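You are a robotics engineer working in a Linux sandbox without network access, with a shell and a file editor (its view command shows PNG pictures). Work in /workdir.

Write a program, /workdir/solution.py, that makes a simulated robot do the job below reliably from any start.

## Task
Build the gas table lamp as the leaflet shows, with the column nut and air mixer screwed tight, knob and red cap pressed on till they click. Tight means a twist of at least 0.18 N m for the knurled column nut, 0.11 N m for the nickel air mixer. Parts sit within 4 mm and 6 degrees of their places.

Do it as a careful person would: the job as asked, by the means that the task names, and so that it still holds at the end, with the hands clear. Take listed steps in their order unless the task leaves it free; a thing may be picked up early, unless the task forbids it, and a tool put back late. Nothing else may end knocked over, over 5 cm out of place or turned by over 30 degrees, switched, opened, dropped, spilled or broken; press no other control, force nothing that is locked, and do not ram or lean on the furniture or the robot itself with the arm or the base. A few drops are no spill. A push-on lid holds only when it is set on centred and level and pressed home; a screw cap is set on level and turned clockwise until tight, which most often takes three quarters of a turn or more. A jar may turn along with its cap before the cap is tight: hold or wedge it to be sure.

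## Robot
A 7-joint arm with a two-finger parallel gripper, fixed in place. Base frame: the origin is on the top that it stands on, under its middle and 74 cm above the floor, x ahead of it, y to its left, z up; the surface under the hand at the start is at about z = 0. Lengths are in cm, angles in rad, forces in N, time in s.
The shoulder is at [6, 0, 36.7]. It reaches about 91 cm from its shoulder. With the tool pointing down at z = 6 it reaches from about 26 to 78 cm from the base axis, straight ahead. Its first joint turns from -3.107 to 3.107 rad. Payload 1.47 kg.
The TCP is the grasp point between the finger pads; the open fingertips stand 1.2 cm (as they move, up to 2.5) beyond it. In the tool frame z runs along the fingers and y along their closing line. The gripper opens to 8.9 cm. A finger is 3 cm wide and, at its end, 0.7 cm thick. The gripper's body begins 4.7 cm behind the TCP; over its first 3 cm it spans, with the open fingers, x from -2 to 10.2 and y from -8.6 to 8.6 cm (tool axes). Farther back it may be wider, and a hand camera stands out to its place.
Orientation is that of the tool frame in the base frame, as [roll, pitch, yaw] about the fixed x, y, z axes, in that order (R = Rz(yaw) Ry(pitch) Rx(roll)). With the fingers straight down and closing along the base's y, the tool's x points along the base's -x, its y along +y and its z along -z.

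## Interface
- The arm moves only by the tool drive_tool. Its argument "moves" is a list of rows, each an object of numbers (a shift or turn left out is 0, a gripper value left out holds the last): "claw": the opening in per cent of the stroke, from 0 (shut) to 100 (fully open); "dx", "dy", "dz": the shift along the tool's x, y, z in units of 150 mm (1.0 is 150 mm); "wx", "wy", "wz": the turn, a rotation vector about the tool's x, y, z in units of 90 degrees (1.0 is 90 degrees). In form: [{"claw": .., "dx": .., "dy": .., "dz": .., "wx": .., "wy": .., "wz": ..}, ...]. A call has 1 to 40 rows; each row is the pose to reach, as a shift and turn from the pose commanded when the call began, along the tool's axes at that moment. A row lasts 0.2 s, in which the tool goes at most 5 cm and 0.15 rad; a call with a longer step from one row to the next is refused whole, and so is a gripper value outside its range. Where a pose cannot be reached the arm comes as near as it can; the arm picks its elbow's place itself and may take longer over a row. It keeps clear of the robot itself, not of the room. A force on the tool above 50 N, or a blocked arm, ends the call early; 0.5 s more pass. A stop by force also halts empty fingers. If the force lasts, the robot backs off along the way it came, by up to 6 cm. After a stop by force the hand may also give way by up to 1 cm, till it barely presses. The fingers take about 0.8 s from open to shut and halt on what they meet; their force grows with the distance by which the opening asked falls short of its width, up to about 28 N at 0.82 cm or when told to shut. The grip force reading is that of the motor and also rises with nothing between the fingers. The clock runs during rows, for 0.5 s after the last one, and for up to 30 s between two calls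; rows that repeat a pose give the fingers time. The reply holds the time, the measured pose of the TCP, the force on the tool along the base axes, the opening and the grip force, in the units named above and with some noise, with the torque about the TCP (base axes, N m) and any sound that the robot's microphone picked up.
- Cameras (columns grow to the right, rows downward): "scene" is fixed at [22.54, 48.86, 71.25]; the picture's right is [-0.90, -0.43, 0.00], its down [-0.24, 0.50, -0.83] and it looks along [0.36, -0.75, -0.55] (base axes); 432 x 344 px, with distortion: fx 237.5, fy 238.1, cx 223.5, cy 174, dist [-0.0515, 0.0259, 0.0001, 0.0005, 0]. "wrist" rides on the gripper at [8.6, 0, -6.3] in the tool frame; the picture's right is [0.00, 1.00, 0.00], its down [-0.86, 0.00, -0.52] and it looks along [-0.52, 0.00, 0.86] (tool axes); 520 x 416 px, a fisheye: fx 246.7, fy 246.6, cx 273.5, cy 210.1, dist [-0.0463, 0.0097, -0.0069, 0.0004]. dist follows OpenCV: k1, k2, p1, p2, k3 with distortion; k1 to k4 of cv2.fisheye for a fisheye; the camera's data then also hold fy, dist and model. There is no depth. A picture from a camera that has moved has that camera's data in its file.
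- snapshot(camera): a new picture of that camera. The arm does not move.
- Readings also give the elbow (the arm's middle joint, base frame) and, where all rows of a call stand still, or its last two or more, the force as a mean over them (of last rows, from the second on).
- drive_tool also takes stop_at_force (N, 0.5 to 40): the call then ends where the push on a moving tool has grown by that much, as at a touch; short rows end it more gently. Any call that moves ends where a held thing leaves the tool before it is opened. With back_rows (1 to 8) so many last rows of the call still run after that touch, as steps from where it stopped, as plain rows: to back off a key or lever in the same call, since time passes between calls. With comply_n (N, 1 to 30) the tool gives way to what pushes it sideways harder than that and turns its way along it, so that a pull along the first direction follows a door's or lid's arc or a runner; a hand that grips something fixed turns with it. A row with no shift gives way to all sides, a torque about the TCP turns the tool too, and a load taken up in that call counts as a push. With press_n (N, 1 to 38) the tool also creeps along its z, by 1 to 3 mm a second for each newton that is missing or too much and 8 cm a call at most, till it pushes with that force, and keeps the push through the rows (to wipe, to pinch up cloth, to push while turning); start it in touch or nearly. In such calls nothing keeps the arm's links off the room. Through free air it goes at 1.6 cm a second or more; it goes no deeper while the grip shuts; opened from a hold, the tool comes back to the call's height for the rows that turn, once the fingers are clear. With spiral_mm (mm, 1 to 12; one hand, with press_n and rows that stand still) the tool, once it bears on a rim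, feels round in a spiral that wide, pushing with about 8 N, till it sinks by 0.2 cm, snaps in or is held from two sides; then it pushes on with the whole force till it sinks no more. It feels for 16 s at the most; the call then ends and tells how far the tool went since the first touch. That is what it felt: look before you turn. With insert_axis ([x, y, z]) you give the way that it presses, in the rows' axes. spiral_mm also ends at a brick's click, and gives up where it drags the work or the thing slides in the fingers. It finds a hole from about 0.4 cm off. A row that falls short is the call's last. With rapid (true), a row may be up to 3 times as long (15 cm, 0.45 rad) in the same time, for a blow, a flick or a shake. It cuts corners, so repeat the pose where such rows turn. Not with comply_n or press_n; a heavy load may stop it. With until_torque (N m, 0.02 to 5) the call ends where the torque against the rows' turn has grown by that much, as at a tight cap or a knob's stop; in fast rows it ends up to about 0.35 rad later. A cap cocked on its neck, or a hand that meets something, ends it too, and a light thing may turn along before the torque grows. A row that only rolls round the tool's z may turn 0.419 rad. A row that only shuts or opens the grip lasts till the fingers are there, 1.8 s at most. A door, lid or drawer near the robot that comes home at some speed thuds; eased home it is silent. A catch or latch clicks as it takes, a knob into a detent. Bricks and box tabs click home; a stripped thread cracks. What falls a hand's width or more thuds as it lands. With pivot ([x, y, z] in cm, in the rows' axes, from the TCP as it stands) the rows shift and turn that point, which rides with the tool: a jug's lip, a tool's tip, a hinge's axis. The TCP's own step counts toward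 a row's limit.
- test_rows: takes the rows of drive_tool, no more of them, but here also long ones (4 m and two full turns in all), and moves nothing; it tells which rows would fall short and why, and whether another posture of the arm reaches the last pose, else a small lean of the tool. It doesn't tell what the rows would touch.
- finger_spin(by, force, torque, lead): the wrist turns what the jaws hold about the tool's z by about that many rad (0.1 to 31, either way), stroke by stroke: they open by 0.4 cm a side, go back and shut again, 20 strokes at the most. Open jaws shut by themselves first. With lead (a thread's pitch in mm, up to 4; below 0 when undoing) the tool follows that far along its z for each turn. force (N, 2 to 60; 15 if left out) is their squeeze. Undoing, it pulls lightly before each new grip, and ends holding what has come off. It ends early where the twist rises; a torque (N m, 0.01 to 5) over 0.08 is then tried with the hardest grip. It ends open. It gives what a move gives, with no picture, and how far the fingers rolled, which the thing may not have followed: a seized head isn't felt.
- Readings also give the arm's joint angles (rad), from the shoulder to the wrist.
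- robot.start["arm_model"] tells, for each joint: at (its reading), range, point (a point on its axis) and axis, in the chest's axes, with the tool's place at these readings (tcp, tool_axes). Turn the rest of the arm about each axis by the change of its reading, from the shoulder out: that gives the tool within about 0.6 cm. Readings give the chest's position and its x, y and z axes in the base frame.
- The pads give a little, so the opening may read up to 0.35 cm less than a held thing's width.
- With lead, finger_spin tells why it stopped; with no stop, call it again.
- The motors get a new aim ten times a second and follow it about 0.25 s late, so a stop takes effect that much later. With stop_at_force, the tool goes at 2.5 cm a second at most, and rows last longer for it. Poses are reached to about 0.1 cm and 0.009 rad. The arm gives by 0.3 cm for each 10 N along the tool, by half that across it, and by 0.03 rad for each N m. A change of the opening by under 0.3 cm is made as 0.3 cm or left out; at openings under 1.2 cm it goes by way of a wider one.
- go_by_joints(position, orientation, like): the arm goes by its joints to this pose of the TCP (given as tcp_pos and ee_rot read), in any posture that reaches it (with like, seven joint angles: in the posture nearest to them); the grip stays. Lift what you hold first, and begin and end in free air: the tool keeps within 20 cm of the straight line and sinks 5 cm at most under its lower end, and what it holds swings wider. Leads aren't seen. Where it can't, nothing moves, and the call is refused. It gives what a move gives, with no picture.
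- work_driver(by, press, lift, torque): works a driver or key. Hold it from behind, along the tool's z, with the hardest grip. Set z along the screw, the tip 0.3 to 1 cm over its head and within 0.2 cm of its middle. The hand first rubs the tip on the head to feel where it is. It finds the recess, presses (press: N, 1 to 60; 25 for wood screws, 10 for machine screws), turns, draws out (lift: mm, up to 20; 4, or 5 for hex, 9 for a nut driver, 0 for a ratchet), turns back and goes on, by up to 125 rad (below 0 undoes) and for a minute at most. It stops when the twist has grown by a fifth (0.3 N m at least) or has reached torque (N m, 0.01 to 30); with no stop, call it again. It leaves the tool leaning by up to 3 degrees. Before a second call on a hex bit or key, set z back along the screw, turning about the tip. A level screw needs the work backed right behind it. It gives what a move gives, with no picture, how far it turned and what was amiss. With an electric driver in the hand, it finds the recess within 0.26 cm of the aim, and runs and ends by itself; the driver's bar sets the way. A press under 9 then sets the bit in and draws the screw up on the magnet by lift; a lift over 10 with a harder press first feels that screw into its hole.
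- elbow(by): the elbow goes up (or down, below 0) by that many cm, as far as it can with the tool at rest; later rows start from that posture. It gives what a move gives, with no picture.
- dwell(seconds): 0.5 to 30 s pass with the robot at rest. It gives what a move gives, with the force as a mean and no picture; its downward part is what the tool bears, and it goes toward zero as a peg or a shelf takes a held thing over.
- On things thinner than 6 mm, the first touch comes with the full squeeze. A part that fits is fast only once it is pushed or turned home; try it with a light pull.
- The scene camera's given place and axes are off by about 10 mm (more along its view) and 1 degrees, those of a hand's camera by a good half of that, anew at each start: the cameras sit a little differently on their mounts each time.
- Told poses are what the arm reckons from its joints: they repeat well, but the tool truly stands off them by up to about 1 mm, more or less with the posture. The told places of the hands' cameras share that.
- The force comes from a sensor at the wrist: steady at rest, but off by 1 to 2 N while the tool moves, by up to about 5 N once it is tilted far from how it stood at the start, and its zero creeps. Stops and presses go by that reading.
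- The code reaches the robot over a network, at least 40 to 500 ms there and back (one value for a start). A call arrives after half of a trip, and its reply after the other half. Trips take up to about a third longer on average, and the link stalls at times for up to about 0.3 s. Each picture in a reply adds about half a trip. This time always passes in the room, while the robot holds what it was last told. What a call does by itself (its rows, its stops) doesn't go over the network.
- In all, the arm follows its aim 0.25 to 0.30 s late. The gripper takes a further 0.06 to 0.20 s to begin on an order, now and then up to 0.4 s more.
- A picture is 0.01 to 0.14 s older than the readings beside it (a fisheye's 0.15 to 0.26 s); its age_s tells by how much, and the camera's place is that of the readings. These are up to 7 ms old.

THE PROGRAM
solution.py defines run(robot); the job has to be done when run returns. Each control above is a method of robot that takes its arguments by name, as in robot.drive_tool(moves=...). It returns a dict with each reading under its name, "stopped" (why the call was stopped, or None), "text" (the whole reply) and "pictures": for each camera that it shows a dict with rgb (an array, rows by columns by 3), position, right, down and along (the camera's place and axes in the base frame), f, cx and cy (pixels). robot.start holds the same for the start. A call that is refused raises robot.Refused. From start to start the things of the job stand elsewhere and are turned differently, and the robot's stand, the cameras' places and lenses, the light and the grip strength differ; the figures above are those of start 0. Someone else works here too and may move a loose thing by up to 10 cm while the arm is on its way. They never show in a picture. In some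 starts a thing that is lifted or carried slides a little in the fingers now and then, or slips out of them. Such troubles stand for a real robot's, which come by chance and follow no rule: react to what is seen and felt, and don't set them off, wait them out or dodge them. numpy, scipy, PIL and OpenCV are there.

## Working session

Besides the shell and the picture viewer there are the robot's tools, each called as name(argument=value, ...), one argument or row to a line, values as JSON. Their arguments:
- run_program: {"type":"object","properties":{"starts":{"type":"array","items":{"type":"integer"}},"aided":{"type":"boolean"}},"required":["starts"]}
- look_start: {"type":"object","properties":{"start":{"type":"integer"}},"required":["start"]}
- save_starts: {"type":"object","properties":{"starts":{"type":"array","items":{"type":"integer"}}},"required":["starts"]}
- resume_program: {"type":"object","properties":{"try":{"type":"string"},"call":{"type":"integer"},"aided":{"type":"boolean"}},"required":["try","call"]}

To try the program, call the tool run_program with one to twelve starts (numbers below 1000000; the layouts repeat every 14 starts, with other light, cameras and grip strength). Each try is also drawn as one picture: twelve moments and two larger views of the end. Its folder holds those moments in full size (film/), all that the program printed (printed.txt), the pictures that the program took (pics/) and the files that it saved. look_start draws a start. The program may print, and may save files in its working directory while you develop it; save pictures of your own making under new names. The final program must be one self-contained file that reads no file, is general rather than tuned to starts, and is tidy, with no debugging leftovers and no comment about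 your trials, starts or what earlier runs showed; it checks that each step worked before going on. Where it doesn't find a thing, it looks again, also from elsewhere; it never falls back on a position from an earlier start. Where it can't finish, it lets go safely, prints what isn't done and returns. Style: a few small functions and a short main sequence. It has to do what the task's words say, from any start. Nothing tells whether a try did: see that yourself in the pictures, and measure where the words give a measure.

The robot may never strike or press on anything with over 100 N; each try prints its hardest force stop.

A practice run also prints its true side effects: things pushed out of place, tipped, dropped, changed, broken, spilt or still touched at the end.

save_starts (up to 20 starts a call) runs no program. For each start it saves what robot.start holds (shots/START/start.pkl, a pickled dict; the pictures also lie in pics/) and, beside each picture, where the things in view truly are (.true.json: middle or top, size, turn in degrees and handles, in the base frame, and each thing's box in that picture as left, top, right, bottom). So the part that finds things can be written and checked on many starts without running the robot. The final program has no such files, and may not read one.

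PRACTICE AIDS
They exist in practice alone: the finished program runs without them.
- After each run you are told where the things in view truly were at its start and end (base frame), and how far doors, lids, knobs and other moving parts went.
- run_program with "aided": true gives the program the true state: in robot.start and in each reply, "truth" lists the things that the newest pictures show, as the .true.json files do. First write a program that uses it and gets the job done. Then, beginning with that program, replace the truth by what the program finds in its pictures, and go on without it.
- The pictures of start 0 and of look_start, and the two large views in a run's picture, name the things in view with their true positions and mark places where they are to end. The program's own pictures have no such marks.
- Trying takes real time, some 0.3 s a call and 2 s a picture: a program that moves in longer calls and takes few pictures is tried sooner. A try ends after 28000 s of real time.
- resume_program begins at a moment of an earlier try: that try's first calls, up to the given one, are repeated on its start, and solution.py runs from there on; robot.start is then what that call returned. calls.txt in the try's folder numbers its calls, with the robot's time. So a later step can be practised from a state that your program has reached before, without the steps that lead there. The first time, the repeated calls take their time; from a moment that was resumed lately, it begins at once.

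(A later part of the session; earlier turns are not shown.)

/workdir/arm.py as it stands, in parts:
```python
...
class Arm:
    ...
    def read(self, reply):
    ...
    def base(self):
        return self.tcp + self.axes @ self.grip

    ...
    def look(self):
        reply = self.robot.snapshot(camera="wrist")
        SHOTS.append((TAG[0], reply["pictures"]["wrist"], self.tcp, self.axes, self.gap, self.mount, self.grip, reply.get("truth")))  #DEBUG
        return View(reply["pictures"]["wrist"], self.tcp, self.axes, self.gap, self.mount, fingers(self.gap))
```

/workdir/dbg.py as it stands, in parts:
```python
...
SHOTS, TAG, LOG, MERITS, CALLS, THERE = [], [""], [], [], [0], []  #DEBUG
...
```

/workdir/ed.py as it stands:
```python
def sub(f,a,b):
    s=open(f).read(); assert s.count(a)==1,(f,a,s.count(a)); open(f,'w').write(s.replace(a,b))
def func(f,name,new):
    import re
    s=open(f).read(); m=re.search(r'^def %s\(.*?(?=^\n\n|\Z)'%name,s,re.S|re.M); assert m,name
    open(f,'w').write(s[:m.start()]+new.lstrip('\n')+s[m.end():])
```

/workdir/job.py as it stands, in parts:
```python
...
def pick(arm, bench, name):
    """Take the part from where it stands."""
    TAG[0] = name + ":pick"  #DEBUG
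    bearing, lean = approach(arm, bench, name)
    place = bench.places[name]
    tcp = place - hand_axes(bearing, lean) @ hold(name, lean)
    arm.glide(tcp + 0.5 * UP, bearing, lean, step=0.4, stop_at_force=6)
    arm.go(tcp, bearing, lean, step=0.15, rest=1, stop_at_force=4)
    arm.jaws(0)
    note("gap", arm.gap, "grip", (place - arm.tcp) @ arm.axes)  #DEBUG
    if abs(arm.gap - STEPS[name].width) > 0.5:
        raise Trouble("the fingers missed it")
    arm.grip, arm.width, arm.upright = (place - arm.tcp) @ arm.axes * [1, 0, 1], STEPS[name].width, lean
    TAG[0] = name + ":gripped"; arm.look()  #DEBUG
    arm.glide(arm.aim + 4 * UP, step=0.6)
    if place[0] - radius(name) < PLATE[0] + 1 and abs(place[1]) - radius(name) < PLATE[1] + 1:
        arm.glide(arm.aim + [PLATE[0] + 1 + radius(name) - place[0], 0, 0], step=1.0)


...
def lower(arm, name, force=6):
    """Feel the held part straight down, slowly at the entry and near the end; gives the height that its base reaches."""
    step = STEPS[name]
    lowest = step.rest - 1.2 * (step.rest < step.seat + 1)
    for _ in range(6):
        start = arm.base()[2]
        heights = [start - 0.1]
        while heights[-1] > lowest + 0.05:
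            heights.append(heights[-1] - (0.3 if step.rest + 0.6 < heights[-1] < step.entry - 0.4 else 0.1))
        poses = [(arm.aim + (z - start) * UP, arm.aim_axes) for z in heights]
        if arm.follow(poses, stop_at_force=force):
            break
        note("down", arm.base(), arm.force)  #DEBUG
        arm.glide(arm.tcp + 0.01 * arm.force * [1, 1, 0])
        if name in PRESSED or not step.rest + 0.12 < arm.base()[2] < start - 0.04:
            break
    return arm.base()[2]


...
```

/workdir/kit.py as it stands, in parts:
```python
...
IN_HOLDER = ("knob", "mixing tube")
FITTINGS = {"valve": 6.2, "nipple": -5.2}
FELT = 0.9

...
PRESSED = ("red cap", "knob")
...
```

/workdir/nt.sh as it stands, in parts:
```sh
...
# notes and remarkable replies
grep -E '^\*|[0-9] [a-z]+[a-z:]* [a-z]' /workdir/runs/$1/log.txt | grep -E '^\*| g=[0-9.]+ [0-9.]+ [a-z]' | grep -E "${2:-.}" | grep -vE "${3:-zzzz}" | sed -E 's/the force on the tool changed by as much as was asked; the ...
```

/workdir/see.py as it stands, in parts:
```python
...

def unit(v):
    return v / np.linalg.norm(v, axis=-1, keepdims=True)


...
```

```bash
cd /workdir && python3 sm.py 023 | tr -d "'" | cut -c1-1200
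```

```text
== 023_start42 * 26 [ 8.57 0.22 -5.55 -0.43 -0.42 1.54] 19 [(0.87, gallery), (0.9, mixing tube), (0.92, shade)]
   31 cap doubt 0.04; 45 cap search [(red cap,  ([ 26.1, -73.6, 0.9]),  ([ 22.74, -68.91, 0.9 ]))] [(red cap, 0.86)]; cap:put room [0.0, 0.0, -0.26]; knob rest [0.14, -0.2, 0.06]; shade seat [0.27, 0.7, 0.0, 15.3, 22.2, 0.0]; SPIRAL 261 column nut:lower
   spin [(nut, 19, 12.07, ), (nut, 18, 11.87, S), (mix, 19, 13.97, ), (mix, 6, 13.92, S)] press [23.8, 22.6]
== 023_start43 * 24 [ 8.64 0.39 -6.45 -0.42 -0.42 1.53] 19 [(0.78, mixing tube), (0.83, gallery), (0.88, shade)]
   68 knob doubt 0.36; knob rest [0.16, -0.35, -0.15]; knob seat [-0.37, 0.54, 0.0, 1.6, 4.7, 0.0]; 89 knob:lower OFF [-0.25, 0.05, -0.11, 2.0]
   spin [(nut, 19, 11.95, ), (nut, 19, 11.8, S), (mix, 19, 13.89, ), (mix, 6, 13.91, S)] press [15.7, 13.4]
== 023_start44 * 24 [ 9.67 0.3 -6.19 -0.44 -0.43 1.53] 19 [(0.84, gallery), (0.9, shade), (0.91, shutter ring)]
   knob rest [0.07, -0.24, -0.09]; 344 gallery slide [0.49, 0.46]; 417 carrier slide [0.51, 0.46]; 340 gallery:put OFF [0.01, 0.01, 0.37, 0.0]; 414 shade carrier:put OFF [-0.02, -0.02, 0.53, 1.0]
   spin [(nut, 19, 12.08, ), (nut, 18, 11.78, S), (mix, 19, 13.85, ), (mix, 6, 13.97, S)] press [15.2, 13.0]
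== 023_start45 * 26 [ 8.86 0.43 -6.62 -0.42 -0.44 1.52] 19 [(0.86, shade), (0.87, mixing tube), (0.9, gallery)]
   ball rest [-0.1, -0.02, 2.45]; 203 collar TROUBLE it slipped out of the fingers; nut rest [-0.02, -0.0, 0.28]; mantle rest [0.04, -0.01, -0.17]; 520 cowl TROUBLE it slipped out of the fingers; 539 cowl slide [0.68, 0.57]; 172 china ball:put OFF [-0.03, 0.08, -0.05, 3.0]; 203 collar:gripped OFF [-0.16, -0.06, 3.94, 0.0]; 241 column nut:put OFF [-0.02, -0.03, 0.3, 1.0]; 520 smoke cowl:gripped OFF [-0.15, -0.14, 4.04, 0.0]; 538 smoke cowl:put OFF [0.03, -0.02, 0.56, 1.0]; SPIRAL 251 column nut:lower
   spin [(nut, 19, 11.88, ), (nut, 18, 11.66, S), (mix, 19, 13.64, ), (mix, 6, 13.91, S)] press [16.0, 15.8]
== 023_start46 * 24 [ 9.17 0.49 -6.61 -0.43 -0.44 1.51] 19 [(0.91, gallery), (0.94, shade), (0.95, mixing tube)]
   cap:put room [0.0, 0.0, -0.28]; 144 spindle doubt 0.14; 160 spindle search [(spindle,  ([ 20.08, -47.97, 0.9 ]),  ([ 18.6 , -50.62, 0.9 ]))] [(spindle, 0.85)]; heard snap51 red cap:lower; SPIRAL 346 mixing tube:lower
   spin [(nut, 18, 12.01, ), (nut, 19, 11.79, ), (nut, 0, 12.02, S), (mix, 19, 14.06, ), (mix, 6, 14.0, S)] press [10.5, 14.1]
== 023_start47 * 26 [ 8.92 0.38 -6.48 -0.42 -0.42 1.52] 19 [(0.95, mixing tube), (0.96, shutter ring), (0.97, column nut)]
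   141 spindle doubt 0.1; 155 spindle search [(spindle,  ([ 21.33, -53.98, 0.9 ]),  ([ 20.16, -56.72, 0.9 ]))] [(spindle, 0.93)]; shade seat [0.33, 0.7, 0.0, 15.3, 22.1, 0.0]
   spin [(nut, 19, 12.05, ), (nut, 19, 11.86, S), (mix, 19, 14.02, ), (mix, 6, 14.04, S)] press [23.1, 16.3]
== 023_start48 * 24 [ 9.78 -0.18 -7.16 -0.43 -0.43 1.52] 19 [(0.73, mixing tube), (0.8, gallery), (0.84, shade)]
   knob seat [-0.04, 0.6, 0.0]; spindle rest [0.0, -0.03, 4.33]; 320 ring doubt 0.02; 335 ring search [(shutter ring,  ([ 27.26, -59.61, 0.9 ]),  ([ 31.56, -54.45, 0.9 ]))] [(shutter ring, 0.79)]; head seat [-0.07, 0.55, 0.0, 16.2, 18.2, 0.0]; shade rest [0.09, -0.13, 0.56]; 36 red cap:put OFF [-0.12, -0.07, -0.23, 1.0]; 512 shade:put OFF [0.06, -0.01, 0.42, 0.0]
   spin [(nut, 19, 12.0, ), (nut, 19, 11.81, S), (mix, 19, 13.81, ), (mix, 6, 13.93, S)] press [24.9, 24.7]
== 023_start49 * 26 [ 8.51 0.69 -5.95 -0.44 -0.42 1.53] 19 [(0.93, shutter ring), (0.97, collar), (0.97, red cap)]
   SPIRAL 231 column nut:lower
   spin [(nut, 19, 11.98, ), (nut, 18, 11.7, S), (mix, 19, 13.81, ), (mix, 6, 13.91, S)] press [15.2, 16.2]
== 023_start50 * 28 [ 9.55 -0.19 -5.99 -0.42 -0.41 1.53] 19 [(0.75, gallery), (0.85, mixing tube), (0.87, shutter ring)]
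   spindle rest [0.05, -0.1, -0.16]; mantle rest [-0.03, -0.15, 0.31]; 485 crown TROUBLE it slipped out of the fingers; crown rest [0.1, -0.16, 0.26]; 391 mantle:put OFF [-0.12, -0.02, 0.19, 4.0]; 485 shade crown:put OFF [0.36, 0.0, 15.95, 0.0]
   spin [(nut, 19, 11.85, ), (nut, 18, 11.56, S), (mix, 19, 13.75, ), (mix, 6, 13.92, S)] press [24.6, 19.8]
== 023_start51 * 26 [ 9.65 -0.28 -7.16 -0.43 -0.42 1.53] 19 [(0.8, mixing tube), (0.82, shade), (0.86, column nut)]
   31 cap doubt 0.07; 45 cap search [(red cap,  ([ 23.29, -73.91, 0.9 ]),  ([ 19.77, -70.23, 0.9 ]))] [(red cap, 0.89)]; cap:put room [0.0, 4.0, 0.06]
   spin [(nut, 19, 12.12, ), (nut, 19, 11.86, S), (mix, 19, 13.85, ), (mix, 6, 14.01, S)] press [17.3, 21.4]
```

View /workdir/runs/023_start45/film.png

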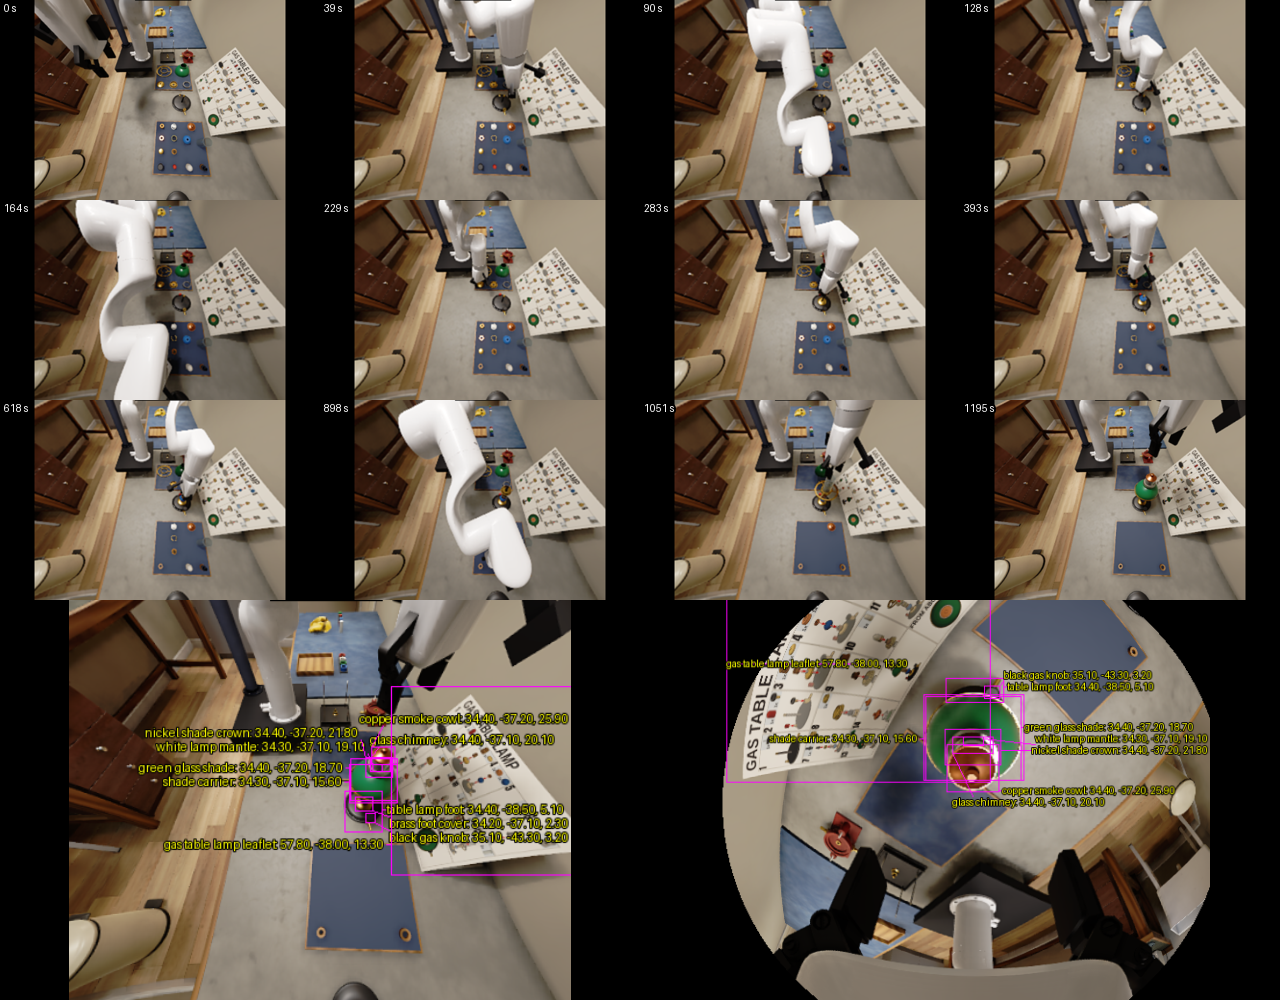

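```bash
cd /workdir && grep -H 'slipped' runs/*/printed.txt | sed -E 's#runs/##; s#/printed.txt##; s/: it slipped.*//' | awk -F: '{split($1,a,"_"); print a[2], $2}' | sort | uniq -c | sort -k3 | awk '{printf "%s:%s%s(%s) ", $2,$3,$4,$1}'; echo; 
f(){ grep -E "$2" runs/$1/log.txt | sed -E 's/ J=\[[^]]*\]//; s/the force on the tool changed by as much as was asked; the commanded pose now lies on the row.s line, as far along as the tool got/FSTOP/' | cut -c1-200; }; f 023_start48 'spindle:lower'; f 023_start45 'ball:lower'
```

```text
start24:burnerhead(1) start16:chimney(2) start34:chinaball(1) start29:collar(1) start45:collar(1) start34:columnnut(1) start31:footcover(1) start24:gallery(2) start34:shade(1) start19:shadecarrier(1) start3:shadecarrier(1) start19:shadecrown(1) start50:shadecrown(1) start34:shadecrown(2) start16:smokecowl(1) start35:smokecowl(1) start45:smokecowl(1) start19:spindle(1) 
   188 spindle:lower t=307.0 [32.75, -36.85, 14.02] [3.14, -0.002, -0.939] F=[-0.2, 0.0, -0.5] M=[-0.01, -0.03, 0.01] g=2.45 27.7 
   189 spindle:lower t=308.1 [32.84, -36.78, 13.88] [-3.141, 0.0, -0.939] F=[-0.2, 0.2, -0.6] M=[-0.04, -0.03, 0.01] g=2.45 27.3 
   190 spindle:lower t=309.1 [32.75, -36.87, 13.96] [3.14, -0.002, -0.939] F=[-0.4, 0.2, -0.7] M=[-0.03, -0.05, 0.01] g=2.45 28.1 
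   191 spindle:lower t=310.2 [32.82, -36.79, 13.94] [3.14, 0.0, -0.939] F=[-0.3, 0.1, -0.6] M=[-0.01, -0.04, 0.01] g=2.45 28.2 
   192 spindle:lower t=315.0 [32.82, -36.85, 10.52] [3.14, 0.0, -0.939] F=[-0.4, 0.1, -0.7] M=[-0.02, -0.04, 0.01] g=2.45 28.3 stopped in row 21: FSTOP
* 192 spindle:lower down [ 32.78 -36.81   7.38] [-0.4  0.1 -0.7]
   193 spindle:lower t=315.9 [32.82, -36.87, 10.5] [3.14, -0.002, -0.939] F=[-0.2, 0.1, -0.7] M=[-0.02, -0.03, 0.01] g=2.45 28.0 
   194 spindle:lower t=317.2 [32.81, -36.88, 10.45] [3.14, 0.0, -0.939] F=[-0.3, 0.1, -0.7] M=[-0.02, -0.04, 0.01] g=2.45 27.9 stopped in row 3: FSTOP
* 194 spindle:lower down [ 32.77 -36.84   7.31] [-0.3  0.1 -0.7]
   195 spindle:lower t=318.0 [32.82, -36.88, 10.47] [3.14, 0.0, -0.939] F=[-0.4, 0.1, -0.6] M=[-0.01, -0.05, 0.01] g=2.45 27.5 
* 195 spindle:lower rest [ 0.   -0.03  4.33]
   196 spindle:lower t=319.1 [32.82, -36.89, 10.47] [3.14, -0.002, -0.939] F=[-0.2, 0.1, -0.1] M=[-0.01, -0.03, 0.01] g=3.53 0.1 
   177 china ball:lower t=330.3 [34.22, -37.2, 13.74] [3.141, 0.0, -0.923] F=[0.5, 0.1, -0.8] M=[-0.01, 0.07, 0.01] g=4.48 27.1 
* 177 china ball:lower OFF [-0.06 -0.05 -0.06] 3 [34.2, -37.1, 12.4]
   178 china ball:lower t=334.9 [34.2, -37.23, 10.75] [3.138, 0.0, -0.921] F=[0.5, -0.1, -2.7] M=[-0.18, 0.25, 0.02] g=4.48 27.1 stopped in row 19: FSTOP
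* 178 china ball:lower OFF [ 0.   -0.03 -0.05] 3 [34.2, -37.2, 9.4]
* 178 china ball:lower down [ 34.17 -37.21   7.85] [ 0.5 -0.1 -2.7]
   179 china ball:lower t=335.9 [34.2, -37.24, 10.8] [3.14, 0.0, -0.924] F=[0.5, 0.3, -1.5] M=[-0.16, 0.2, 0.01] g=4.48 27.4 
* 179 china ball:lower OFF [-0.   -0.03  0.  ] 3 [34.2, -37.2, 9.4]
   180 china ball:lower t=337.2 [34.2, -37.23, 10.72] [3.138, 0.0, -0.924] F=[1.1, 0.7, -1.6] M=[-0.23, 0.24, 0.01] g=4.48 27.6 stopped in row 3: FSTOP
* 180 china ball:lower OFF [ 0.   -0.03  0.02] 3 [34.2, -37.2, 9.3]
* 180 china ball:lower down [ 34.17 -37.21   7.82] [ 1.1  0.7 -1.6]
   181 china ball:lower t=338.2 [34.2, -37.23, 10.74] [3.138, 0.0, -0.924] F=[0.9, 0.5, -1.3] M=[-0.17, 0.17, 0.01] g=4.48 26.9 
* 181 china ball:lower OFF [ 0.   -0.03  0.04] 3 [34.2, -37.2, 9.3]
   182 china ball:lower t=339.6 [34.19, -37.26, 10.59] [3.137, 0.0, -0.923] F=[0.1, 0.0, -1.0] M=[-0.02, 0.11, 0.0] g=4.48 26.8 stopped in row 3: FSTOP
* 182 china ball:lower OFF [-0.01 -0.06 -0.01] 3 [34.2, -37.2, 9.2]
* 182 china ball:lower down [ 34.16 -37.25   7.69] [ 0.1  0.  -1. ]
   183 china ball:lower t=340.6 [34.18, -37.27, 10.64] [3.14, 0.0, -0.923] F=[0.4, 0.6, -1.4] M=[-0.16, 0.21, 0.0] g=4.48 27.8 
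* 183 china ball:lower OFF [-0.01 -0.06 -0.06] 3 [34.2, -37.2, 9.3]
   184 china ball:lower t=341.9 [34.17, -37.21, 10.55] [3.136, 0.0, -0.923] F=[0.1, 0.4, -1.2] M=[-0.03, 0.12, 0.0] g=4.48 26.8 stopped in row 3: FSTOP
* 184 china ball:lower OFF [ 0.04 -0.05 -0.05] 3 [34.2, -37.2, 9.2]
* 184 china ball:lower down [ 34.14 -37.2    7.65] [ 0.1  0.4 -1.2]
   185 china ball:lower t=342.9 [34.16, -37.21, 10.59] [3.138, 0.0, -0.923] F=[0.3, 0.5, -1.1] M=[-0.01, 0.1, 0.0] g=4.48 27.4 
* 185 china ball:lower OFF [ 0.04 -0.05 -0.01] 3 [34.2, -37.2, 9.2]
   186 china ball:lower t=344.2 [34.18, -37.22, 10.48] [3.136, 0.0, -0.921] F=[2.1, 0.2, -2.0] M=[-0.26, 0.52, 0.01] g=4.48 27.3 stopped in row 3: FSTOP
* 186 china ball:lower OFF [ 0.02 -0.04 -0.02] 3 [34.2, -37.2, 9.1]
* 186 china ball:lower down [ 34.15 -37.21   7.58] [ 2.1  0.2 -2. ]
   187 china ball:lower t=345.2 [34.18, -37.22, 10.54] [3.136, 0.002, -0.923] F=[-1.6, 1.3, 0.8] M=[-0.02, 0.15, 0.0] g=4.48 27.3 
* 187 china ball:lower OFF [ 0.03 -0.04  0.04] 3 [34.2, -37.2, 9.1]
   188 china ball:lower t=346.6 [34.2, -37.21, 10.27] [3.135, 0.002, -0.923] F=[1.6, -0.4, -5.9] M=[-0.17, 0.37, 0.0] g=4.48 27.2 stopped in row 4: FSTOP
* 188 china ball:lower down [ 34.16 -37.19   7.37] [ 1.6 -0.4 -5.9]
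   189 china ball:lower t=347.6 [34.19, -37.21, 10.35] [3.135, 0.002, -0.923] F=[-2.5, 2.5, 2.8] M=[-0.01, 0.29, 0.01] g=4.48 27.6 
* 189 china ball:lower OFF [ 0.03 -0.03 -0.05] 3 [34.2, -37.2, 9.0]
* 189 china ball:lower rest [-0.1  -0.02  2.45]
   190 china ball:lower t=349.2 [34.2, -37.22, 10.35] [3.135, 0.002, -0.923] F=[0.6, 0.0, 0.0] M=[0.0, 0.09, 0.01] g=5.6 0.0 
```

```bash
cd /workdir && mkdir -p old/023 && cp see.py const0.py dbg.py arm.py kit.py calib.py find.py plan.py job.py old/023/ && cat > head.py <<'EOF'
"""Builds the gas table lamp from its kit, in the leaflet's order.

Every part is a solid of revolution, so it is found by laying its contour on the edges in wrist pictures. It is then
picked up, lined up over the lamp, felt down onto its seat, pressed or screwed home where it needs that, and looked at.
Lengths are in cm, forces in N, bearings and leans in degrees.
"""
import collections
import contextlib
import itertools
import re

import cv2
import numpy as np
from scipy.optimize import least_squares, milp
from scipy.spatial.transform import Rotation

UP = np.array([0.0, 0.0, 1.0])
FLAT = np.eye(3)[:2]

# ---------------------------------------------------------------- the robot

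SHOULDER = np.array([6.0, 0.0, 36.7])
PLATE = (14.0, 13.5)  # how far its base plate may reach ahead and to each side
OPEN = 8.88
GIVE = 0.03  # cm that the arm yields for each newton
MOUNT = np.r_[8.6, 0.0, -6.35, Rotation.from_euler("xyz", [-31.15, 0, 90], degrees=True).as_rotvec()]  # the hand's camera
EOF
cat > x.py <<'EOF'
from ed import *
s=open('see.py').read()
open('see.py','w').write('\n\n# ---------------------------------------------------------------- contours in pictures\n\n'+s[s.index('def unit'):])
s=open('calib.py').read()
open('calib.py','w').write('\n\n# ---------------------------------------------------------------- calibrating the camera\n\n'+s.lstrip('\n'))
for f in ('arm.py','find.py','plan.py','job.py'):
    s=open(f).read(); open(f,'w').write('\n\n'+s.strip('\n')+'\n')
sub('job.py','''        if name in PRESSED or not step.rest + 0.12 < arm.base()[2] < start - 0.04:
            break
''','''        halfway = step.rest + 1 < arm.base()[2] < step.inside - 0.5
        if name in PRESSED or not (halfway or step.rest + 0.12 < arm.base()[2] < start - 0.04):
            break
''')
sub('job.py','''    TAG[0] = name + ":gripped"; arm.look()  #DEBUG
''','''    TAG[0] = name + ":gripped"  #DEBUG
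''')
sub('kit.py','FITTINGS = {"valve": 6.2, "nipple": -5.2}\nFELT = 0.9','FITTINGS = {"valve": 6.2, "nipple": -5.2}  # their places on a line through the foot\'s axis\nFELT = 0.9  # the trays\' thickness')
EOF
python3 x.py
cat > mk.sh <<'EOF'
#!/bin/bash
# usage: mk.sh [until]   debug build;  mk.sh final   tidy build
cd /workdir
if [ "$1" = final ]; then cat head.py kit.py see.py calib.py find.py arm.py plan.py job.py | grep -v '#DEBUG' > solution.py
else ( cat head.py dbg.py; echo "UNTIL = '$1'  #DEBUG"; cat kit.py see.py calib.py find.py arm.py plan.py job.py ) > solution.py; fi
python3 -m py_compile solution.py
EOF
./mk.sh final; wc solution.py; awk 'length>130' solution.py | wc -l; python3 -m pyflakes solution.py 2>&1 | head; grep -nE 'note\(|TAG|MERITS|THERE|ROOM|SHOTS|pickle|open\(' solution.py; python3 - <<'EOF'
import ast,builtins,symtable
src=open('/workdir/solution.py').read()
import importlib.util
sp=importlib.util.spec_from_file_location('s','/workdir/solution.py'); m=importlib.util.module_from_spec(sp); sp.loader.exec_module(m)
def walk(t):
    for s in t.get_symbols():
        if s.is_global() and s.is_referenced() and not hasattr(m,s.get_name()) and not hasattr(builtins,s.get_name()): print('undefined',t.get_name(),s.get_name())
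        if t.get_type()=='function' and s.is_local() and not s.is_referenced() and not s.get_name().startswith(('_','.')): print('unused?',t.get_name(),s.get_name())
    for c in t.get_children(): walk(c)
walk(symtable.symtable(src,'s','exec'))
import re
for n in ast.walk(ast.parse(src)):
    if isinstance(n,ast.FunctionDef) and len(re.findall(r'\b'+n.name+r'\b',src))<2: print('unused fn',n.name)
EOF
cat dev.py | head -30
```

```text
  976  6165 48853 solution.py
3
python3.13: No module named pyflakes
undefined top name
undefined top text
undefined top corner
undefined top turn
undefined top lean
unused? best_shift step
unused? fit tilt
unused? fit spacing
unused? calibrate numbers
unused? calibrate directions
unused? calibrate tcps
unused? calibrate axes
unused? calibrate tcp
unused? nearest place
unused? recognise views
unused? recognise spots
unused? recognise known
unused? spots_within margin
unused? spots_within outline
unused? surroundings outline
unused? top self
undefined top names
undefined top least
undefined top name
unused? near place
unused? near distance
unused? obstacles but
unused? pieces self
unused? place_fittings views
unused? place_fittings shapes
unused? place_fittings place
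unused? place_fittings turn
unused? find_parts missed
unused? find_lamp shape
unused fn run
for f in 'see const0 dbg arm kit calib find plan'.split(): exec(open('/workdir/'+f+'.py').read())
import json,sys,glob
from vis import grid
def truth(s):
    T={}
    for c in ('wrist','scene'):
        for t in json.load(open(f'shots/{s%14}/pics/000_{c}.true.json'))['things']: T[t['name']]=t
    out={n:np.array(t['centre'][:2]) for k,t in T.items() for n in PROFILES if k.endswith(n)}
    a=np.radians(T['bronze spindle']['yaw']+90);R=np.array([[np.cos(a),-np.sin(a)],[np.sin(a),np.cos(a)]])
    out['air mixer']=out['spindle']+R@[7,0];out['knob']=out['column nut']+R@[0,-6.6];out['red cap']=out['burner head']+R@[0,-6.6];out.setdefault('mixing tube',out['mantle']+R@[7,0])
    a=np.radians(T['table lamp foot']['yaw']);d=np.array([np.cos(a),np.sin(a)]);out['foot']=out['foot']-1.4*d;out['valve']=out['foot']+6.2*d;out['nipple']=out['foot']-5.2*d
    return {n:np.r_[p,0 if n in('foot','valve','nipple') else .9] for n,p in out.items()}
def mkview(x,mount=None): return View(*x[1:5],x[5] if mount is None else mount,fingers(x[4]))
def crop(view,target,fov,n=240,pts=(),gamma=.7):
    a=unit(target-view.eye);r=unit(np.cross(view.frame[:,1],a));d=np.cross(a,r)
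    g=np.linspace(-.5,.5,n)*fov
    P=target+g[None,:,None]*r+g[:,None,None]*d
    im=cv2.remap(view.rgb[...,::-1],*view.project(P),cv2.INTER_LANCZOS4);im=np.uint8(255*(im/255)**gamma)
    for Q,col in zip(pts,[(0,0,255),(0,255,0),(255,255,0)]):
        q=Q-view.eye;q=q/(q@a)[:,None]*np.linalg.norm(target-view.eye)
        for u,v in zip((q@r/fov+.5)*(n-1),(q@d/fov+.5)*(n-1)): cv2.circle(im,(int(u*16),int(v*16)),10,col,-1,cv2.LINE_AA,4)
    return im
def label(im,t): cv2.putText(im,t,(3,12),0,.42,(0,255,255),1);return im
```

```bash
cd /workdir && sed -i "s/'see const0 dbg arm kit calib find plan'/'head dbg kit see calib find arm plan'/" dev.py && mkdir -p old/024 && cp solution.py head.py see.py dbg.py arm.py kit.py calib.py find.py plan.py job.py old/024/
```

```text
(no output)
```

run_program(
  starts=[52,53,54,55,56,57,58,59,60,61],
)

```text
start 52: the program ran to its end; ended at 1108 s after 534 calls; force stops 0; side effects: none; picture: runs/024_start52/film.png
truly, at the start (base frame, cm): table lamp foot middle [30.3, -39.2, 5.1], turned -88.0 degrees; brass foot cover middle [20.3, -22.1, 1.6], turned -91.0 degrees; bronze spindle middle [20.6, -54.0, 1.9], turned -92.0 degrees; blue china ball middle [34.5, -61.6, 2.4], turned -92.0 degrees; copper collar middle [20.4, -60.6, 1.4], turned -92.0 degrees; air shutter ring middle [27.4, -60.8, 1.7], turned -92.0 degrees; blued mixing tube middle [41.0, -74.4, 3.3], turned -92.0 degrees; pierced gallery middle [30.3, -22.4, 1.8], turned -91.0 degrees; bronze burner head middle [27.2, -67.4, 1.9], turned -92.0 degrees; white lamp mantle middle [34.0, -74.2, 3.4], turned -92.0 degrees; shade carrier middle [23.0, -7.9, 1.5], turned -91.0 degrees; glass chimney middle [42.1, -63.2, 5.9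], turned -92.0 degrees; green glass shade middle [38.2, -8.2, 4.3], turned -91.0 degrees; nickel shade crown middle [40.3, -22.6, 1.5], turned -91.0 degrees; copper smoke cowl middle [38.1, -54.5, 2.5], turned -92.0 degrees; knurled column nut middle [20.2, -67.2, 2.2], turned -92.0 degrees
truly, at the end (base frame, cm): table lamp foot middle [30.3, -39.2, 5.1], turned -88.0 degrees; brass foot cover middle [30.3, -37.8, 2.3], turned -91.0 degrees; blue china ball middle [30.2, -37.8, 6.5], turned 21.0 degrees; white lamp mantle middle [30.3, -37.9, 19.1], turned -150.0 degrees; shade carrier middle [30.4, -37.7, 15.6], turned -114.0 degrees; glass chimney middle [30.4, -37.8, 20.1], turned -88.0 degrees; green glass shade middle [30.5, -37.7, 18.7], turned -134.0 degrees; nickel shade crown middle [30.5, -37.7, 21.8], turned -115.0 degrees; copper smoke cowl middle [30.4, -37.8, 25.9], turned -90.0 degrees; black gas knob middle [30.5, -44.0, 3.2], turned -73.0 degrees; gas table lamp leaflet middle [57.1, -37.9, 13.3], turned -90.0 degrees
china ball: it slipped out of the fingers

start 53: the program ran to its end; ended at 1286 s after 574 calls; force stops 1, the hardest at 50 N; side effects: none; picture: runs/024_start53/film.png
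truly, at the start (base frame, cm): table lamp foot middle [30.6, -38.4, 5.1], turned -87.0 degrees; brass foot cover middle [21.1, -21.5, 1.6], turned -90.0 degrees; bronze spindle middle [20.9, -54.5, 1.9], turned -92.0 degrees; blue china ball middle [34.8, -62.1, 2.4], turned -92.0 degrees; copper collar middle [20.7, -61.1, 1.4], turned -92.0 degrees; air shutter ring middle [27.7, -61.3, 1.7], turned -92.0 degrees; blued mixing tube middle [41.3, -74.9, 3.3], turned -92.0 degrees; pierced gallery middle [31.1, -21.4, 1.8], turned -90.0 degrees; bronze burner head middle [27.5, -67.9, 1.9], turned -92.0 degrees; white lamp mantle middle [34.3, -74.7, 3.4], turned -92.0 degrees; shade carrier middle [23.5, -7.2, 1.5], turned -90.0 degrees; glass chimney middle [42.3, -63.7, 5.9], turned -92.0 degrees; green glass shade middle [38.7, -7.1, 4.3], turned -90.0 degrees; nickel shade crown middle [41.1, -21.4, 1.5], turned -90.0 degrees; copper smoke cowl middle [38.4, -55.0, 2.5], turned -92.0 degrees; knurled column nut middle [20.5, -67.7, 2.2], turned -92.0 degrees
truly, at the end (base frame, cm): table lamp foot middle [30.6, -38.4, 5.1], turned -87.0 degrees; brass foot cover middle [30.5, -37.0, 2.3], turned -55.0 degrees; blue china ball middle [30.6, -37.0, 6.5], turned 27.0 degrees; white lamp mantle middle [30.6, -37.0, 19.1], turned -149.0 degrees; shade carrier middle [30.7, -36.9, 15.6], turned -114.0 degrees; glass chimney middle [30.7, -37.0, 20.1], turned -87.0 degrees; green glass shade middle [30.7, -37.0, 18.7], turned -134.0 degrees; nickel shade crown middle [30.8, -37.0, 21.8], turned -95.0 degrees; copper smoke cowl middle [30.7, -37.0, 25.9], turned -88.0 degrees; black gas knob middle [30.8, -43.2, 3.2], turned -72.0 degrees; gas table lamp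 leaflet middle [57.3, -38.1, 13.3], turned -91.0 degrees
foot cover: it slipped out of the fingers
foot cover: the fingers missed it

start 54: the program ran to its end; ended at 1086 s after 509 calls; force stops 0; side effects: none; picture: runs/024_start54/film.png
truly, at the start (base frame, cm): table lamp foot middle [32.4, -39.2, 5.1], turned -93.0 degrees; brass foot cover middle [20.7, -23.8, 1.6], turned -91.0 degrees; bronze spindle middle [21.3, -54.0, 1.9], turned -90.0 degrees; blue china ball middle [35.4, -61.2, 2.4], turned -90.0 degrees; copper collar middle [21.3, -60.6, 1.4], turned -90.0 degrees; air shutter ring middle [28.3, -60.6, 1.7], turned -90.0 degrees; blued mixing tube middle [42.3, -73.8, 3.3], turned -90.0 degrees; pierced gallery middle [30.7, -23.9, 1.8], turned -91.0 degrees; bronze burner head middle [28.3, -67.2, 1.9], turned -90.0 degrees; white lamp mantle middle [35.3, -73.8, 3.4], turned -90.0 degrees; shade carrier middle [23.3, -9.5, 1.5], turned -91.0 degrees; glass chimney middle [43.0, -62.6, 5.9], turned -90.0 degrees; green glass shade middle [38.5, -9.7, 4.3], turned -91.0 degrees; nickel shade crown middle [40.7, -24.1, 1.5], turned -91.0 degrees; copper smoke cowl middle [38.8, -54.0, 2.5], turned -90.0 degrees; knurled column nut middle [21.3, -67.2, 2.2], turned -90.0 degrees
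truly, at the end (base frame, cm): table lamp foot middle [32.4, -39.2, 5.1], turned -93.0 degrees; white lamp mantle middle [32.5, -37.8, 19.1], turned -147.0 degrees; shade carrier middle [32.5, -37.8, 15.6], turned -127.0 degrees; glass chimney middle [32.6, -37.8, 20.1], turned -85.0 degrees; green glass shade middle [32.6, -37.8, 18.7], turned -128.0 degrees; nickel shade crown middle [32.6, -37.8, 21.8], turned -101.0 degrees; copper smoke cowl middle [32.6, -37.9, 25.9], turned -86.0 degrees; black gas knob middle [32.2, -43.9, 3.2], turned -61.0 degrees; gas table lamp leaflet middle [57.1, -40.3, 13.3], turned -90.0 degrees

start 55: the program ran to its end; ended at 1143 s after 499 calls; force stops 0; side effects: none; picture: runs/024_start55/film.png
truly, at the start (base frame, cm): table lamp foot middle [29.7, -38.8, 5.1], turned -89.0 degrees; brass foot cover middle [20.8, -22.8, 1.6], turned -85.0 degrees; bronze spindle middle [21.3, -54.0, 1.9], turned -90.0 degrees; blue china ball middle [35.4, -61.2, 2.4], turned -90.0 degrees; copper collar middle [21.3, -60.6, 1.4], turned -90.0 degrees; air shutter ring middle [28.3, -60.6, 1.7], turned -90.0 degrees; blued mixing tube middle [42.3, -73.8, 3.3], turned -90.0 degrees; pierced gallery middle [30.8, -22.0, 1.8], turned -85.0 degrees; bronze burner head middle [28.3, -67.2, 1.9], turned -90.0 degrees; white lamp mantle middle [35.3, -73.8, 3.4], turned -90.0 degrees; shade carrier middle [22.0, -8.4, 1.5], turned -85.0 degrees; glass chimney middle [43.0, -62.6, 5.9], turned -90.0 degrees; green glass shade middle [37.2, -7.1, 4.3], turned -85.0 degrees; nickel shade crown middle [40.8, -21.1, 1.5], turned -85.0 degrees; copper smoke cowl middle [38.8, -54.0, 2.5], turned -90.0 degrees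; knurled column nut middle [21.3, -67.2, 2.2], turned -90.0 degrees
truly, at the end (base frame, cm): table lamp foot middle [29.8, -38.8, 5.1], turned -89.0 degrees; brass foot cover middle [29.8, -37.3, 2.3], turned -88.0 degrees; blue china ball middle [29.8, -37.3, 6.5], turned 27.0 degrees; white lamp mantle middle [29.9, -37.4, 19.1], turned -149.0 degrees; shade carrier middle [29.9, -37.3, 15.6], turned -114.0 degrees; glass chimney middle [29.9, -37.3, 20.1], turned -88.0 degrees; green glass shade middle [30.0, -37.4, 18.7], turned -130.0 degrees; nickel shade crown middle [30.0, -37.4, 21.8], turned -101.0 degrees; copper smoke cowl middle [29.9, -37.4, 25.9], turned -90.0 degrees; black gas knob middle [29.8, -43.6, 3.2], turned -73.0 degrees; gas table lamp leaflet middle [58.5, -38.2, 13.3], turned -90.0 degrees

start 56: the program ran to its end; ended at 1157 s after 500 calls; force stops 1, the hardest at 50 N; side effects: none; picture: runs/024_start56/film.png
truly, at the start (base frame, cm): table lamp foot middle [33.2, -40.5, 5.1], turned -91.0 degrees; brass foot cover middle [19.0, -22.6, 1.6], turned -97.0 degrees; bronze spindle middle [19.2, -53.7, 1.9], turned -90.0 degrees; blue china ball middle [33.3, -61.0, 2.4], turned -90.0 degrees; copper collar middle [19.2, -60.3, 1.4], turned -90.0 degrees; air shutter ring middle [26.2, -60.3, 1.7], turned -90.0 degrees; pierced gallery middle [29.0, -23.7, 1.8], turned -97.0 degrees; bronze burner head middle [26.2, -66.9, 1.9], turned -90.0 degrees; white lamp mantle middle [33.1, -73.6, 3.4], turned -90.0 degrees; shade carrier middle [23.1, -8.6, 1.5], turned -97.0 degrees; glass chimney middle [40.9, -62.4, 5.9], turned -90.0 degrees; green glass shade middle [38.2, -10.4, 4.3],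 turned -97.0 degrees; nickel shade crown middle [38.9, -24.9, 1.5], turned -97.0 degrees; copper smoke cowl middle [36.7, -53.8, 2.5], turned -90.0 degrees; knurled column nut middle [19.2, -66.9, 2.2], turned -90.0 degrees; nickel air mixer middle [26.2, -53.7, 2.3], turned -90.0 degrees
truly, at the end (base frame, cm): table lamp foot middle [33.2, -40.5, 5.1], turned -91.0 degrees; brass foot cover middle [33.3, -39.1, 2.3], turned -89.0 degrees; blue china ball middle [33.3, -39.1, 6.5], turned 30.0 degrees; shade carrier middle [33.3, -39.2, 15.6], turned -125.0 degrees; glass chimney middle [33.4, -39.1, 20.1], turned -85.0 degrees; green glass shade middle [33.4, -39.1, 18.7], turned -134.0 degrees; nickel shade crown middle [33.4, -39.1, 21.8], turned -95.0 degrees; copper smoke cowl middle [33.4, -39.2, 25.9], turned -85.0 degrees; black gas knob middle [33.1, -45.3, 3.2], turned -70.0 degrees; gas table lamp leaflet middle [57.0, -39.0, 13.3], turned -90.0 degrees

start 57: the program ran to its end; ended at 1160 s after 502 calls; force stops 0; side effects: none; picture: runs/024_start57/film.png
truly, at the start (base frame, cm): table lamp foot middle [33.4, -39.5, 5.1], turned -97.0 degrees; brass foot cover middle [20.6, -21.7, 1.6], turned -90.0 degrees; bronze spindle middle [20.8, -54.7, 1.9], turned -89.0 degrees; blue china ball middle [35.1, -61.5, 2.4], turned -89.0 degrees; copper collar middle [21.0, -61.3, 1.4], turned -89.0 degrees; air shutter ring middle [28.0, -61.1, 1.7], turned -89.0 degrees; blued mixing tube middle [42.3, -74.0, 3.3], turned -89.0 degrees; pierced gallery middle [30.6, -21.8, 1.8], turned -90.0 degrees; bronze burner head middle [28.1, -67.7, 1.9], turned -89.0 degrees; white lamp mantle middle [35.3, -74.1,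 3.4], turned -89.0 degrees; shade carrier middle [23.1, -7.4, 1.5], turned -90.0 degrees; glass chimney middle [42.7, -62.8, 5.9], turned -89.0 degrees; green glass shade middle [38.3, -7.5, 4.3], turned -90.0 degrees; nickel shade crown middle [40.6, -21.8, 1.5], turned -90.0 degrees; copper smoke cowl middle [38.3, -54.3, 2.5], turned -89.0 degrees; knurled column nut middle [21.1, -67.9, 2.2], turned -89.0 degrees
truly, at the end (base frame, cm): table lamp foot middle [33.4, -39.5, 5.1], turned -97.0 degrees; brass foot cover middle [33.5, -38.1, 2.3], turned -87.0 degrees; blue china ball middle [33.5, -38.1, 6.5], turned 32.0 degrees; white lamp mantle middle [33.5, -38.1, 19.1], turned -143.0 degrees; shade carrier middle [33.6, -38.1, 15.6], turned -101.0 degrees; glass chimney middle [33.6, -38.0, 20.1], turned -83.0 degrees; green glass shade middle [33.6, -38.1, 18.7], turned -131.0 degrees; nickel shade crown middle [33.6, -38.1, 21.8], turned -92.0 degrees; copper smoke cowl middle [33.7, -38.1, 25.9], turned -84.0 degrees; black gas knob middle [32.8, -44.3, 3.2], turned -59.0 degrees; gas table lamp leaflet middle [57.0, -39.0, 13.3], turned -90.0 degrees

start 58: the program ran to its end; ended at 1081 s after 491 calls; force stops 0; side effects: none; picture: runs/024_start58/film.png
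truly, at the start (base frame, cm): table lamp foot middle [34.1, -39.3, 5.1], turned -97.0 degrees; brass foot cover middle [21.4, -22.3, 1.6], turned -89.0 degrees; bronze spindle middle [20.6, -54.7, 1.9], turned -92.0 degrees; blue china ball middle [34.5, -62.4, 2.4], turned -92.0 degrees; copper collar middle [20.4, -61.3, 1.4], turned -92.0 degrees; air shutter ring middle [27.4, -61.5, 1.7], turned -92.0 degrees; blued mixing tube middle [40.9, -75.2, 3.3], turned -92.0 degrees; pierced gallery middle [31.4, -22.1, 1.8], turned -89.0 degrees; bronze burner head middle [27.2, -68.1, 1.9], turned -92.0 degrees; white lamp mantle middle [33.9, -75.0, 3.4], turned -92.0 degrees; shade carrier middle [23.5, -7.9, 1.5], turned -89.0 degrees; glass chimney middle [42.0, -64.0, 5.9], turned -92.0 degrees; green glass shade middle [38.7, -7.7, 4.3], turned -89.0 degrees; nickel shade crown middle [41.4, -21.9, 1.5], turned -89.0 degrees; copper smoke cowl middle [38.1, -55.3, 2.5], turned -92.0 degrees; knurled column nut middle [20.2, -67.9, 2.2], turned -92.0 degrees
truly, at the end (base frame, cm): table lamp foot middle [34.1, -39.3, 5.1], turned -97.0 degrees; shade carrier middle [34.3, -37.8, 15.6], turned -108.0 degrees; glass chimney middle [34.3, -37.9, 20.1], turned -85.0 degrees; green glass shade middle [34.3, -37.9, 18.7], turned -129.0 degrees; nickel shade crown middle [34.3, -37.9, 21.8], turned -100.0 degrees; copper smoke cowl middle [34.3, -37.9, 25.9], turned -86.0 degrees; black gas knob middle [33.6, -44.1, 3.2], turned -70.0 degrees; gas table lamp leaflet middle [57.7, -40.4, 13.3], turned -92.0 degrees

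start 59: the program ran to its end; ended at 1158 s after 514 calls; force stops 0; side effects: none; picture: runs/024_start59/film.png
truly, at the start (base frame, cm): table lamp foot middle [34.4, -38.5, 5.1], turned -82.0 degrees; brass foot cover middle [19.8, -21.5, 1.6], turned -93.0 degrees; bronze spindle middle [20.4, -53.1, 1.9], turned -93.0 degrees; blue china ball middle [34.1, -61.1, 2.4], turned -93.0 degrees; copper collar middle [20.1, -59.7, 1.4], turned -93.0 degrees; air shutter ring middle [27.1, -60.1, 1.7], turned -93.0 degrees; blued mixing tube middle [40.3, -74.0, 3.3], turned -93.0 degrees; pierced gallery middle [29.8, -22.1, 1.8], turned -93.0 degrees; bronze burner head middle [26.7, -66.7, 1.9], turned -93.0 degrees; white lamp mantle middle [33.3, -73.7, 3.4], turned -93.0 degrees; shade carrier middle [23.0, -7.4, 1.5], turned -93.0 degrees; glass chimney middle [41.6, -62.9, 5.9], turned -93.0 degrees; green glass shade middle [38.2, -8.3, 4.3], turned -93.0 degrees; nickel shade crown middle [39.8, -22.7, 1.5], turned -93.0 degrees; copper smoke cowl middle [37.9, -54.1, 2.5], turned -93.0 degrees; knurled column nut middle [19.7, -66.3, 2.2], turned -93.0 degrees
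truly, at the end (base frame, cm): table lamp foot middle [34.4, -38.5, 5.1], turned -82.0 degrees; brass foot cover middle [34.2, -37.1, 2.3], turned -86.0 degrees; white lamp mantle middle [34.3, -37.2, 19.1], turned -116.0 degrees; shade carrier middle [34.2, -37.2, 15.6], turned -102.0 degrees; glass chimney middle [34.2, -37.1, 20.1], turned -86.0 degrees; green glass shade middle [34.2, -37.2, 18.7], turned -131.0 degrees; nickel shade crown middle [34.2, -37.1, 21.8], turned -92.0 degrees; copper smoke cowl middle [34.2, -37.2, 25.9], turned -87.0 degrees; black gas knob middle [35.1, -43.3, 3.2], turned -111.0 degrees; gas table lamp leaflet middle [57.8, -38.0, 13.3], turned -88.0 degrees

start 60: the program ran to its end; ended at 1038 s after 484 calls; force stops 0; side effects: none; picture: runs/024_start60/film.png
truly, at the start (base frame, cm): table lamp foot middle [33.7, -33.4, 5.1], turned -85.0 degrees; brass foot cover middle [20.4, -18.6, 1.6], turned -90.0 degrees; bronze spindle middle [20.1, -47.9, 1.9], turned -88.0 degrees; blue china ball middle [34.4, -54.8, 2.4], turned -88.0 degrees; copper collar middle [20.3, -54.5, 1.4], turned -88.0 degrees; air shutter ring middle [27.3, -54.4, 1.7], turned -88.0 degrees; blued mixing tube middle [41.6, -67.2, 3.3], turned -88.0 degrees; pierced gallery middle [30.4, -18.5, 1.8], turned -90.0 degrees; bronze burner head middle [27.4, -60.9, 1.9], turned -88.0 degrees; white lamp mantle middle [34.6, -67.4, 3.4], turned -88.0 degrees; shade carrier middle [22.7, -4.3, 1.5], turned -90.0 degrees; glass chimney middle [42.0, -56.0, 5.9], turned -88.0 degrees; green glass shade middle [37.9, -4.2, 4.3], turned -90.0 degrees; nickel shade crown middle [40.4, -18.5, 1.5], turned -90.0 degrees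; copper smoke cowl middle [37.6, -47.5, 2.5], turned -88.0 degrees; knurled column nut middle [20.4, -61.1, 2.2], turned -88.0 degrees
truly, at the end (base frame, cm): table lamp foot middle [33.7, -33.4, 5.1], turned -85.0 degrees; brass foot cover middle [33.6, -32.0, 2.3], turned -86.0 degrees; blue china ball middle [33.6, -32.1, 6.5], turned 34.0 degrees; shade carrier middle [33.6, -31.9, 15.6], turned -84.0 degrees; glass chimney middle [33.7, -32.0, 20.1], turned -80.0 degrees; green glass shade middle [33.7, -31.9, 18.7], turned -131.0 degrees; nickel shade crown middle [33.7, -31.9, 21.8], turned -81.0 degrees; copper smoke cowl middle [33.7, -32.0, 25.9], turned -82.0 degrees; black gas knob middle [34.1, -38.2, 3.2], turned -114.0 degrees; red test point cap middle [33.1, -26.9, 3.0], turned -101.0 degrees; gas table lamp leaflet middle [57.7, -34.0, 13.3], turned -91.0 degrees

start 61: the program ran to its end; ended at 1313 s after 554 calls; force stops 0; side effects: none; picture: runs/024_start61/film.png
truly, at the start (base frame, cm): table lamp foot middle [31.1, -38.9, 5.1], turned -85.0 degrees; brass foot cover middle [21.3, -22.3, 1.6], turned -88.0 degrees; bronze spindle middle [21.3, -54.0, 1.9], turned -90.0 degrees; blue china ball middle [35.4, -61.2, 2.4], turned -90.0 degrees; copper collar middle [21.3, -60.6, 1.4], turned -90.0 degrees; air shutter ring middle [28.3, -60.6, 1.7], turned -90.0 degrees; blued mixing tube middle [42.3, -73.8, 3.3], turned -90.0 degrees; pierced gallery middle [31.3, -21.9, 1.8], turned -88.0 degrees; bronze burner head middle [28.3, -67.2, 1.9], turned -90.0 degrees; white lamp mantle middle [35.3, -73.8, 3.4], turned -90.0 degrees; shade carrier middle [23.2, -7.9, 1.5], turned -88.0 degrees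; glass chimney middle [43.0, -62.6, 5.9], turned -90.0 degrees; green glass shade middle [38.4, -7.4, 4.3], turned -88.0 degrees; nickel shade crown middle [41.3, -21.6, 1.5], turned -88.0 degrees; copper smoke cowl middle [38.8, -54.0, 2.5], turned -90.0 degrees; knurled column nut middle [21.3, -67.2, 2.2], turned -90.0 degrees
truly, at the end (base frame, cm): table lamp foot middle [31.1, -38.8, 5.1], turned -85.0 degrees; brass foot cover middle [31.0, -37.5, 2.3], turned -90.0 degrees; white lamp mantle middle [31.0, -37.6, 19.1], turned -81.0 degrees; shade carrier middle [31.0, -37.5, 15.6], turned -119.0 degrees; glass chimney middle [30.9, -37.4, 20.1], turned -87.0 degrees; green glass shade middle [31.0, -37.4, 18.7], turned -131.0 degrees; nickel shade crown middle [31.0, -37.4, 21.8], turned -53.0 degrees; copper smoke cowl middle [30.9, -37.4, 25.9], turned -88.0 degrees; black gas knob middle [31.6, -43.6, 3.2], turned -71.0 degrees; gas table lamp leaflet middle [58.3, -38.6, 13.3], turned -90.0 degrees
mantle: the fingers missed it
shade carrier: the arm fell short (stopped in row 4: the arm was blocked (arm near the robot's body); the commanded pose is now the measured one)
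```

```bash
cd /workdir; ls runs/024_start61 runs/024_start61/film; ls runs/024_start61/pics | wc -l; head -c 1500 runs/024_start61/calls.txt; grep -n -i 'block' runs/024_start61/calls.txt | cut -c1-400
```

```text
runs/024_start61:
calls.txt
film
film.png
pics
printed.txt
solution.py

runs/024_start61/film:
00_0s.png
01_23s.png
02_89s.png
03_127s.png
04_196s.png
05_275s.png
06_341s.png
07_474s.png
08_695s.png
09_906s.png
10_1241s.png
11_1313s.png
248
1 5.7 s drive_tool
2 6.0 s snapshot
3 8.9 s drive_tool
4 9.2 s snapshot
5 12.9 s drive_tool
6 13.2 s snapshot
7 18.0 s drive_tool
8 18.3 s snapshot
9 23.0 s drive_tool
10 23.3 s snapshot
11 26.5 s drive_tool
12 26.8 s snapshot
13 30.9 s drive_tool
14 31.2 s snapshot
15 35.4 s drive_tool
16 35.7 s snapshot
17 39.8 s drive_tool
18 40.1 s snapshot
19 43.1 s drive_tool
20 43.4 s snapshot
21 48.1 s drive_tool
22 48.4 s snapshot
23 53.2 s drive_tool
24 53.5 s snapshot
25 79.9 s drive_tool
26 80.2 s snapshot
27 84.5 s drive_tool
28 84.8 s snapshot
29 89.5 s drive_tool
30 89.8 s snapshot
31 97.5 s drive_tool
32 97.8 s snapshot
33 101.9 s drive_tool
34 102.2 s snapshot
35 106.4 s drive_tool
36 106.7 s snapshot
37 110.8 s drive_tool
38 111.2 s snapshot
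39 120.5 s drive_tool
40 122.1 s drive_tool
41 122.4 s snapshot
42 126.7 s drive_tool
43 127.0 s snapshot
44 131.7 s drive_tool
45 132.0 s snapshot
46 165.2 s drive_tool
47 165.4 s snapshot
48 166.9 s drive_tool
49 168.6 s drive_tool
50 168.9 s snapshot
51 171.9 s drive_tool
52 173.8 s drive_tool
53 175.2 s drive_tool
54 177.5 s drive_tool
55 179.1 s drive_tool
56 183.2 s drive_tool
57 184.8 s drive_tool
58 185.0 s snapshot
59 187.4 s drive_tool
60 189.0 s drive_tool
61 189.3 s snapshot
62 191.5 s drive_tool
63 196.1 s drive_tool
64 197.2 s drive_tool
65 198.6 s drive_tool
66 200.0 s drive_tool
67 201.3 s drive_tool
68 202.4 s drive_tool
69 203.6 s drive_tool
70 205.7 s drive_tool
71 207.1 s drive_tool
72 208.6 s drive_tool
73 210.2 s dr
```

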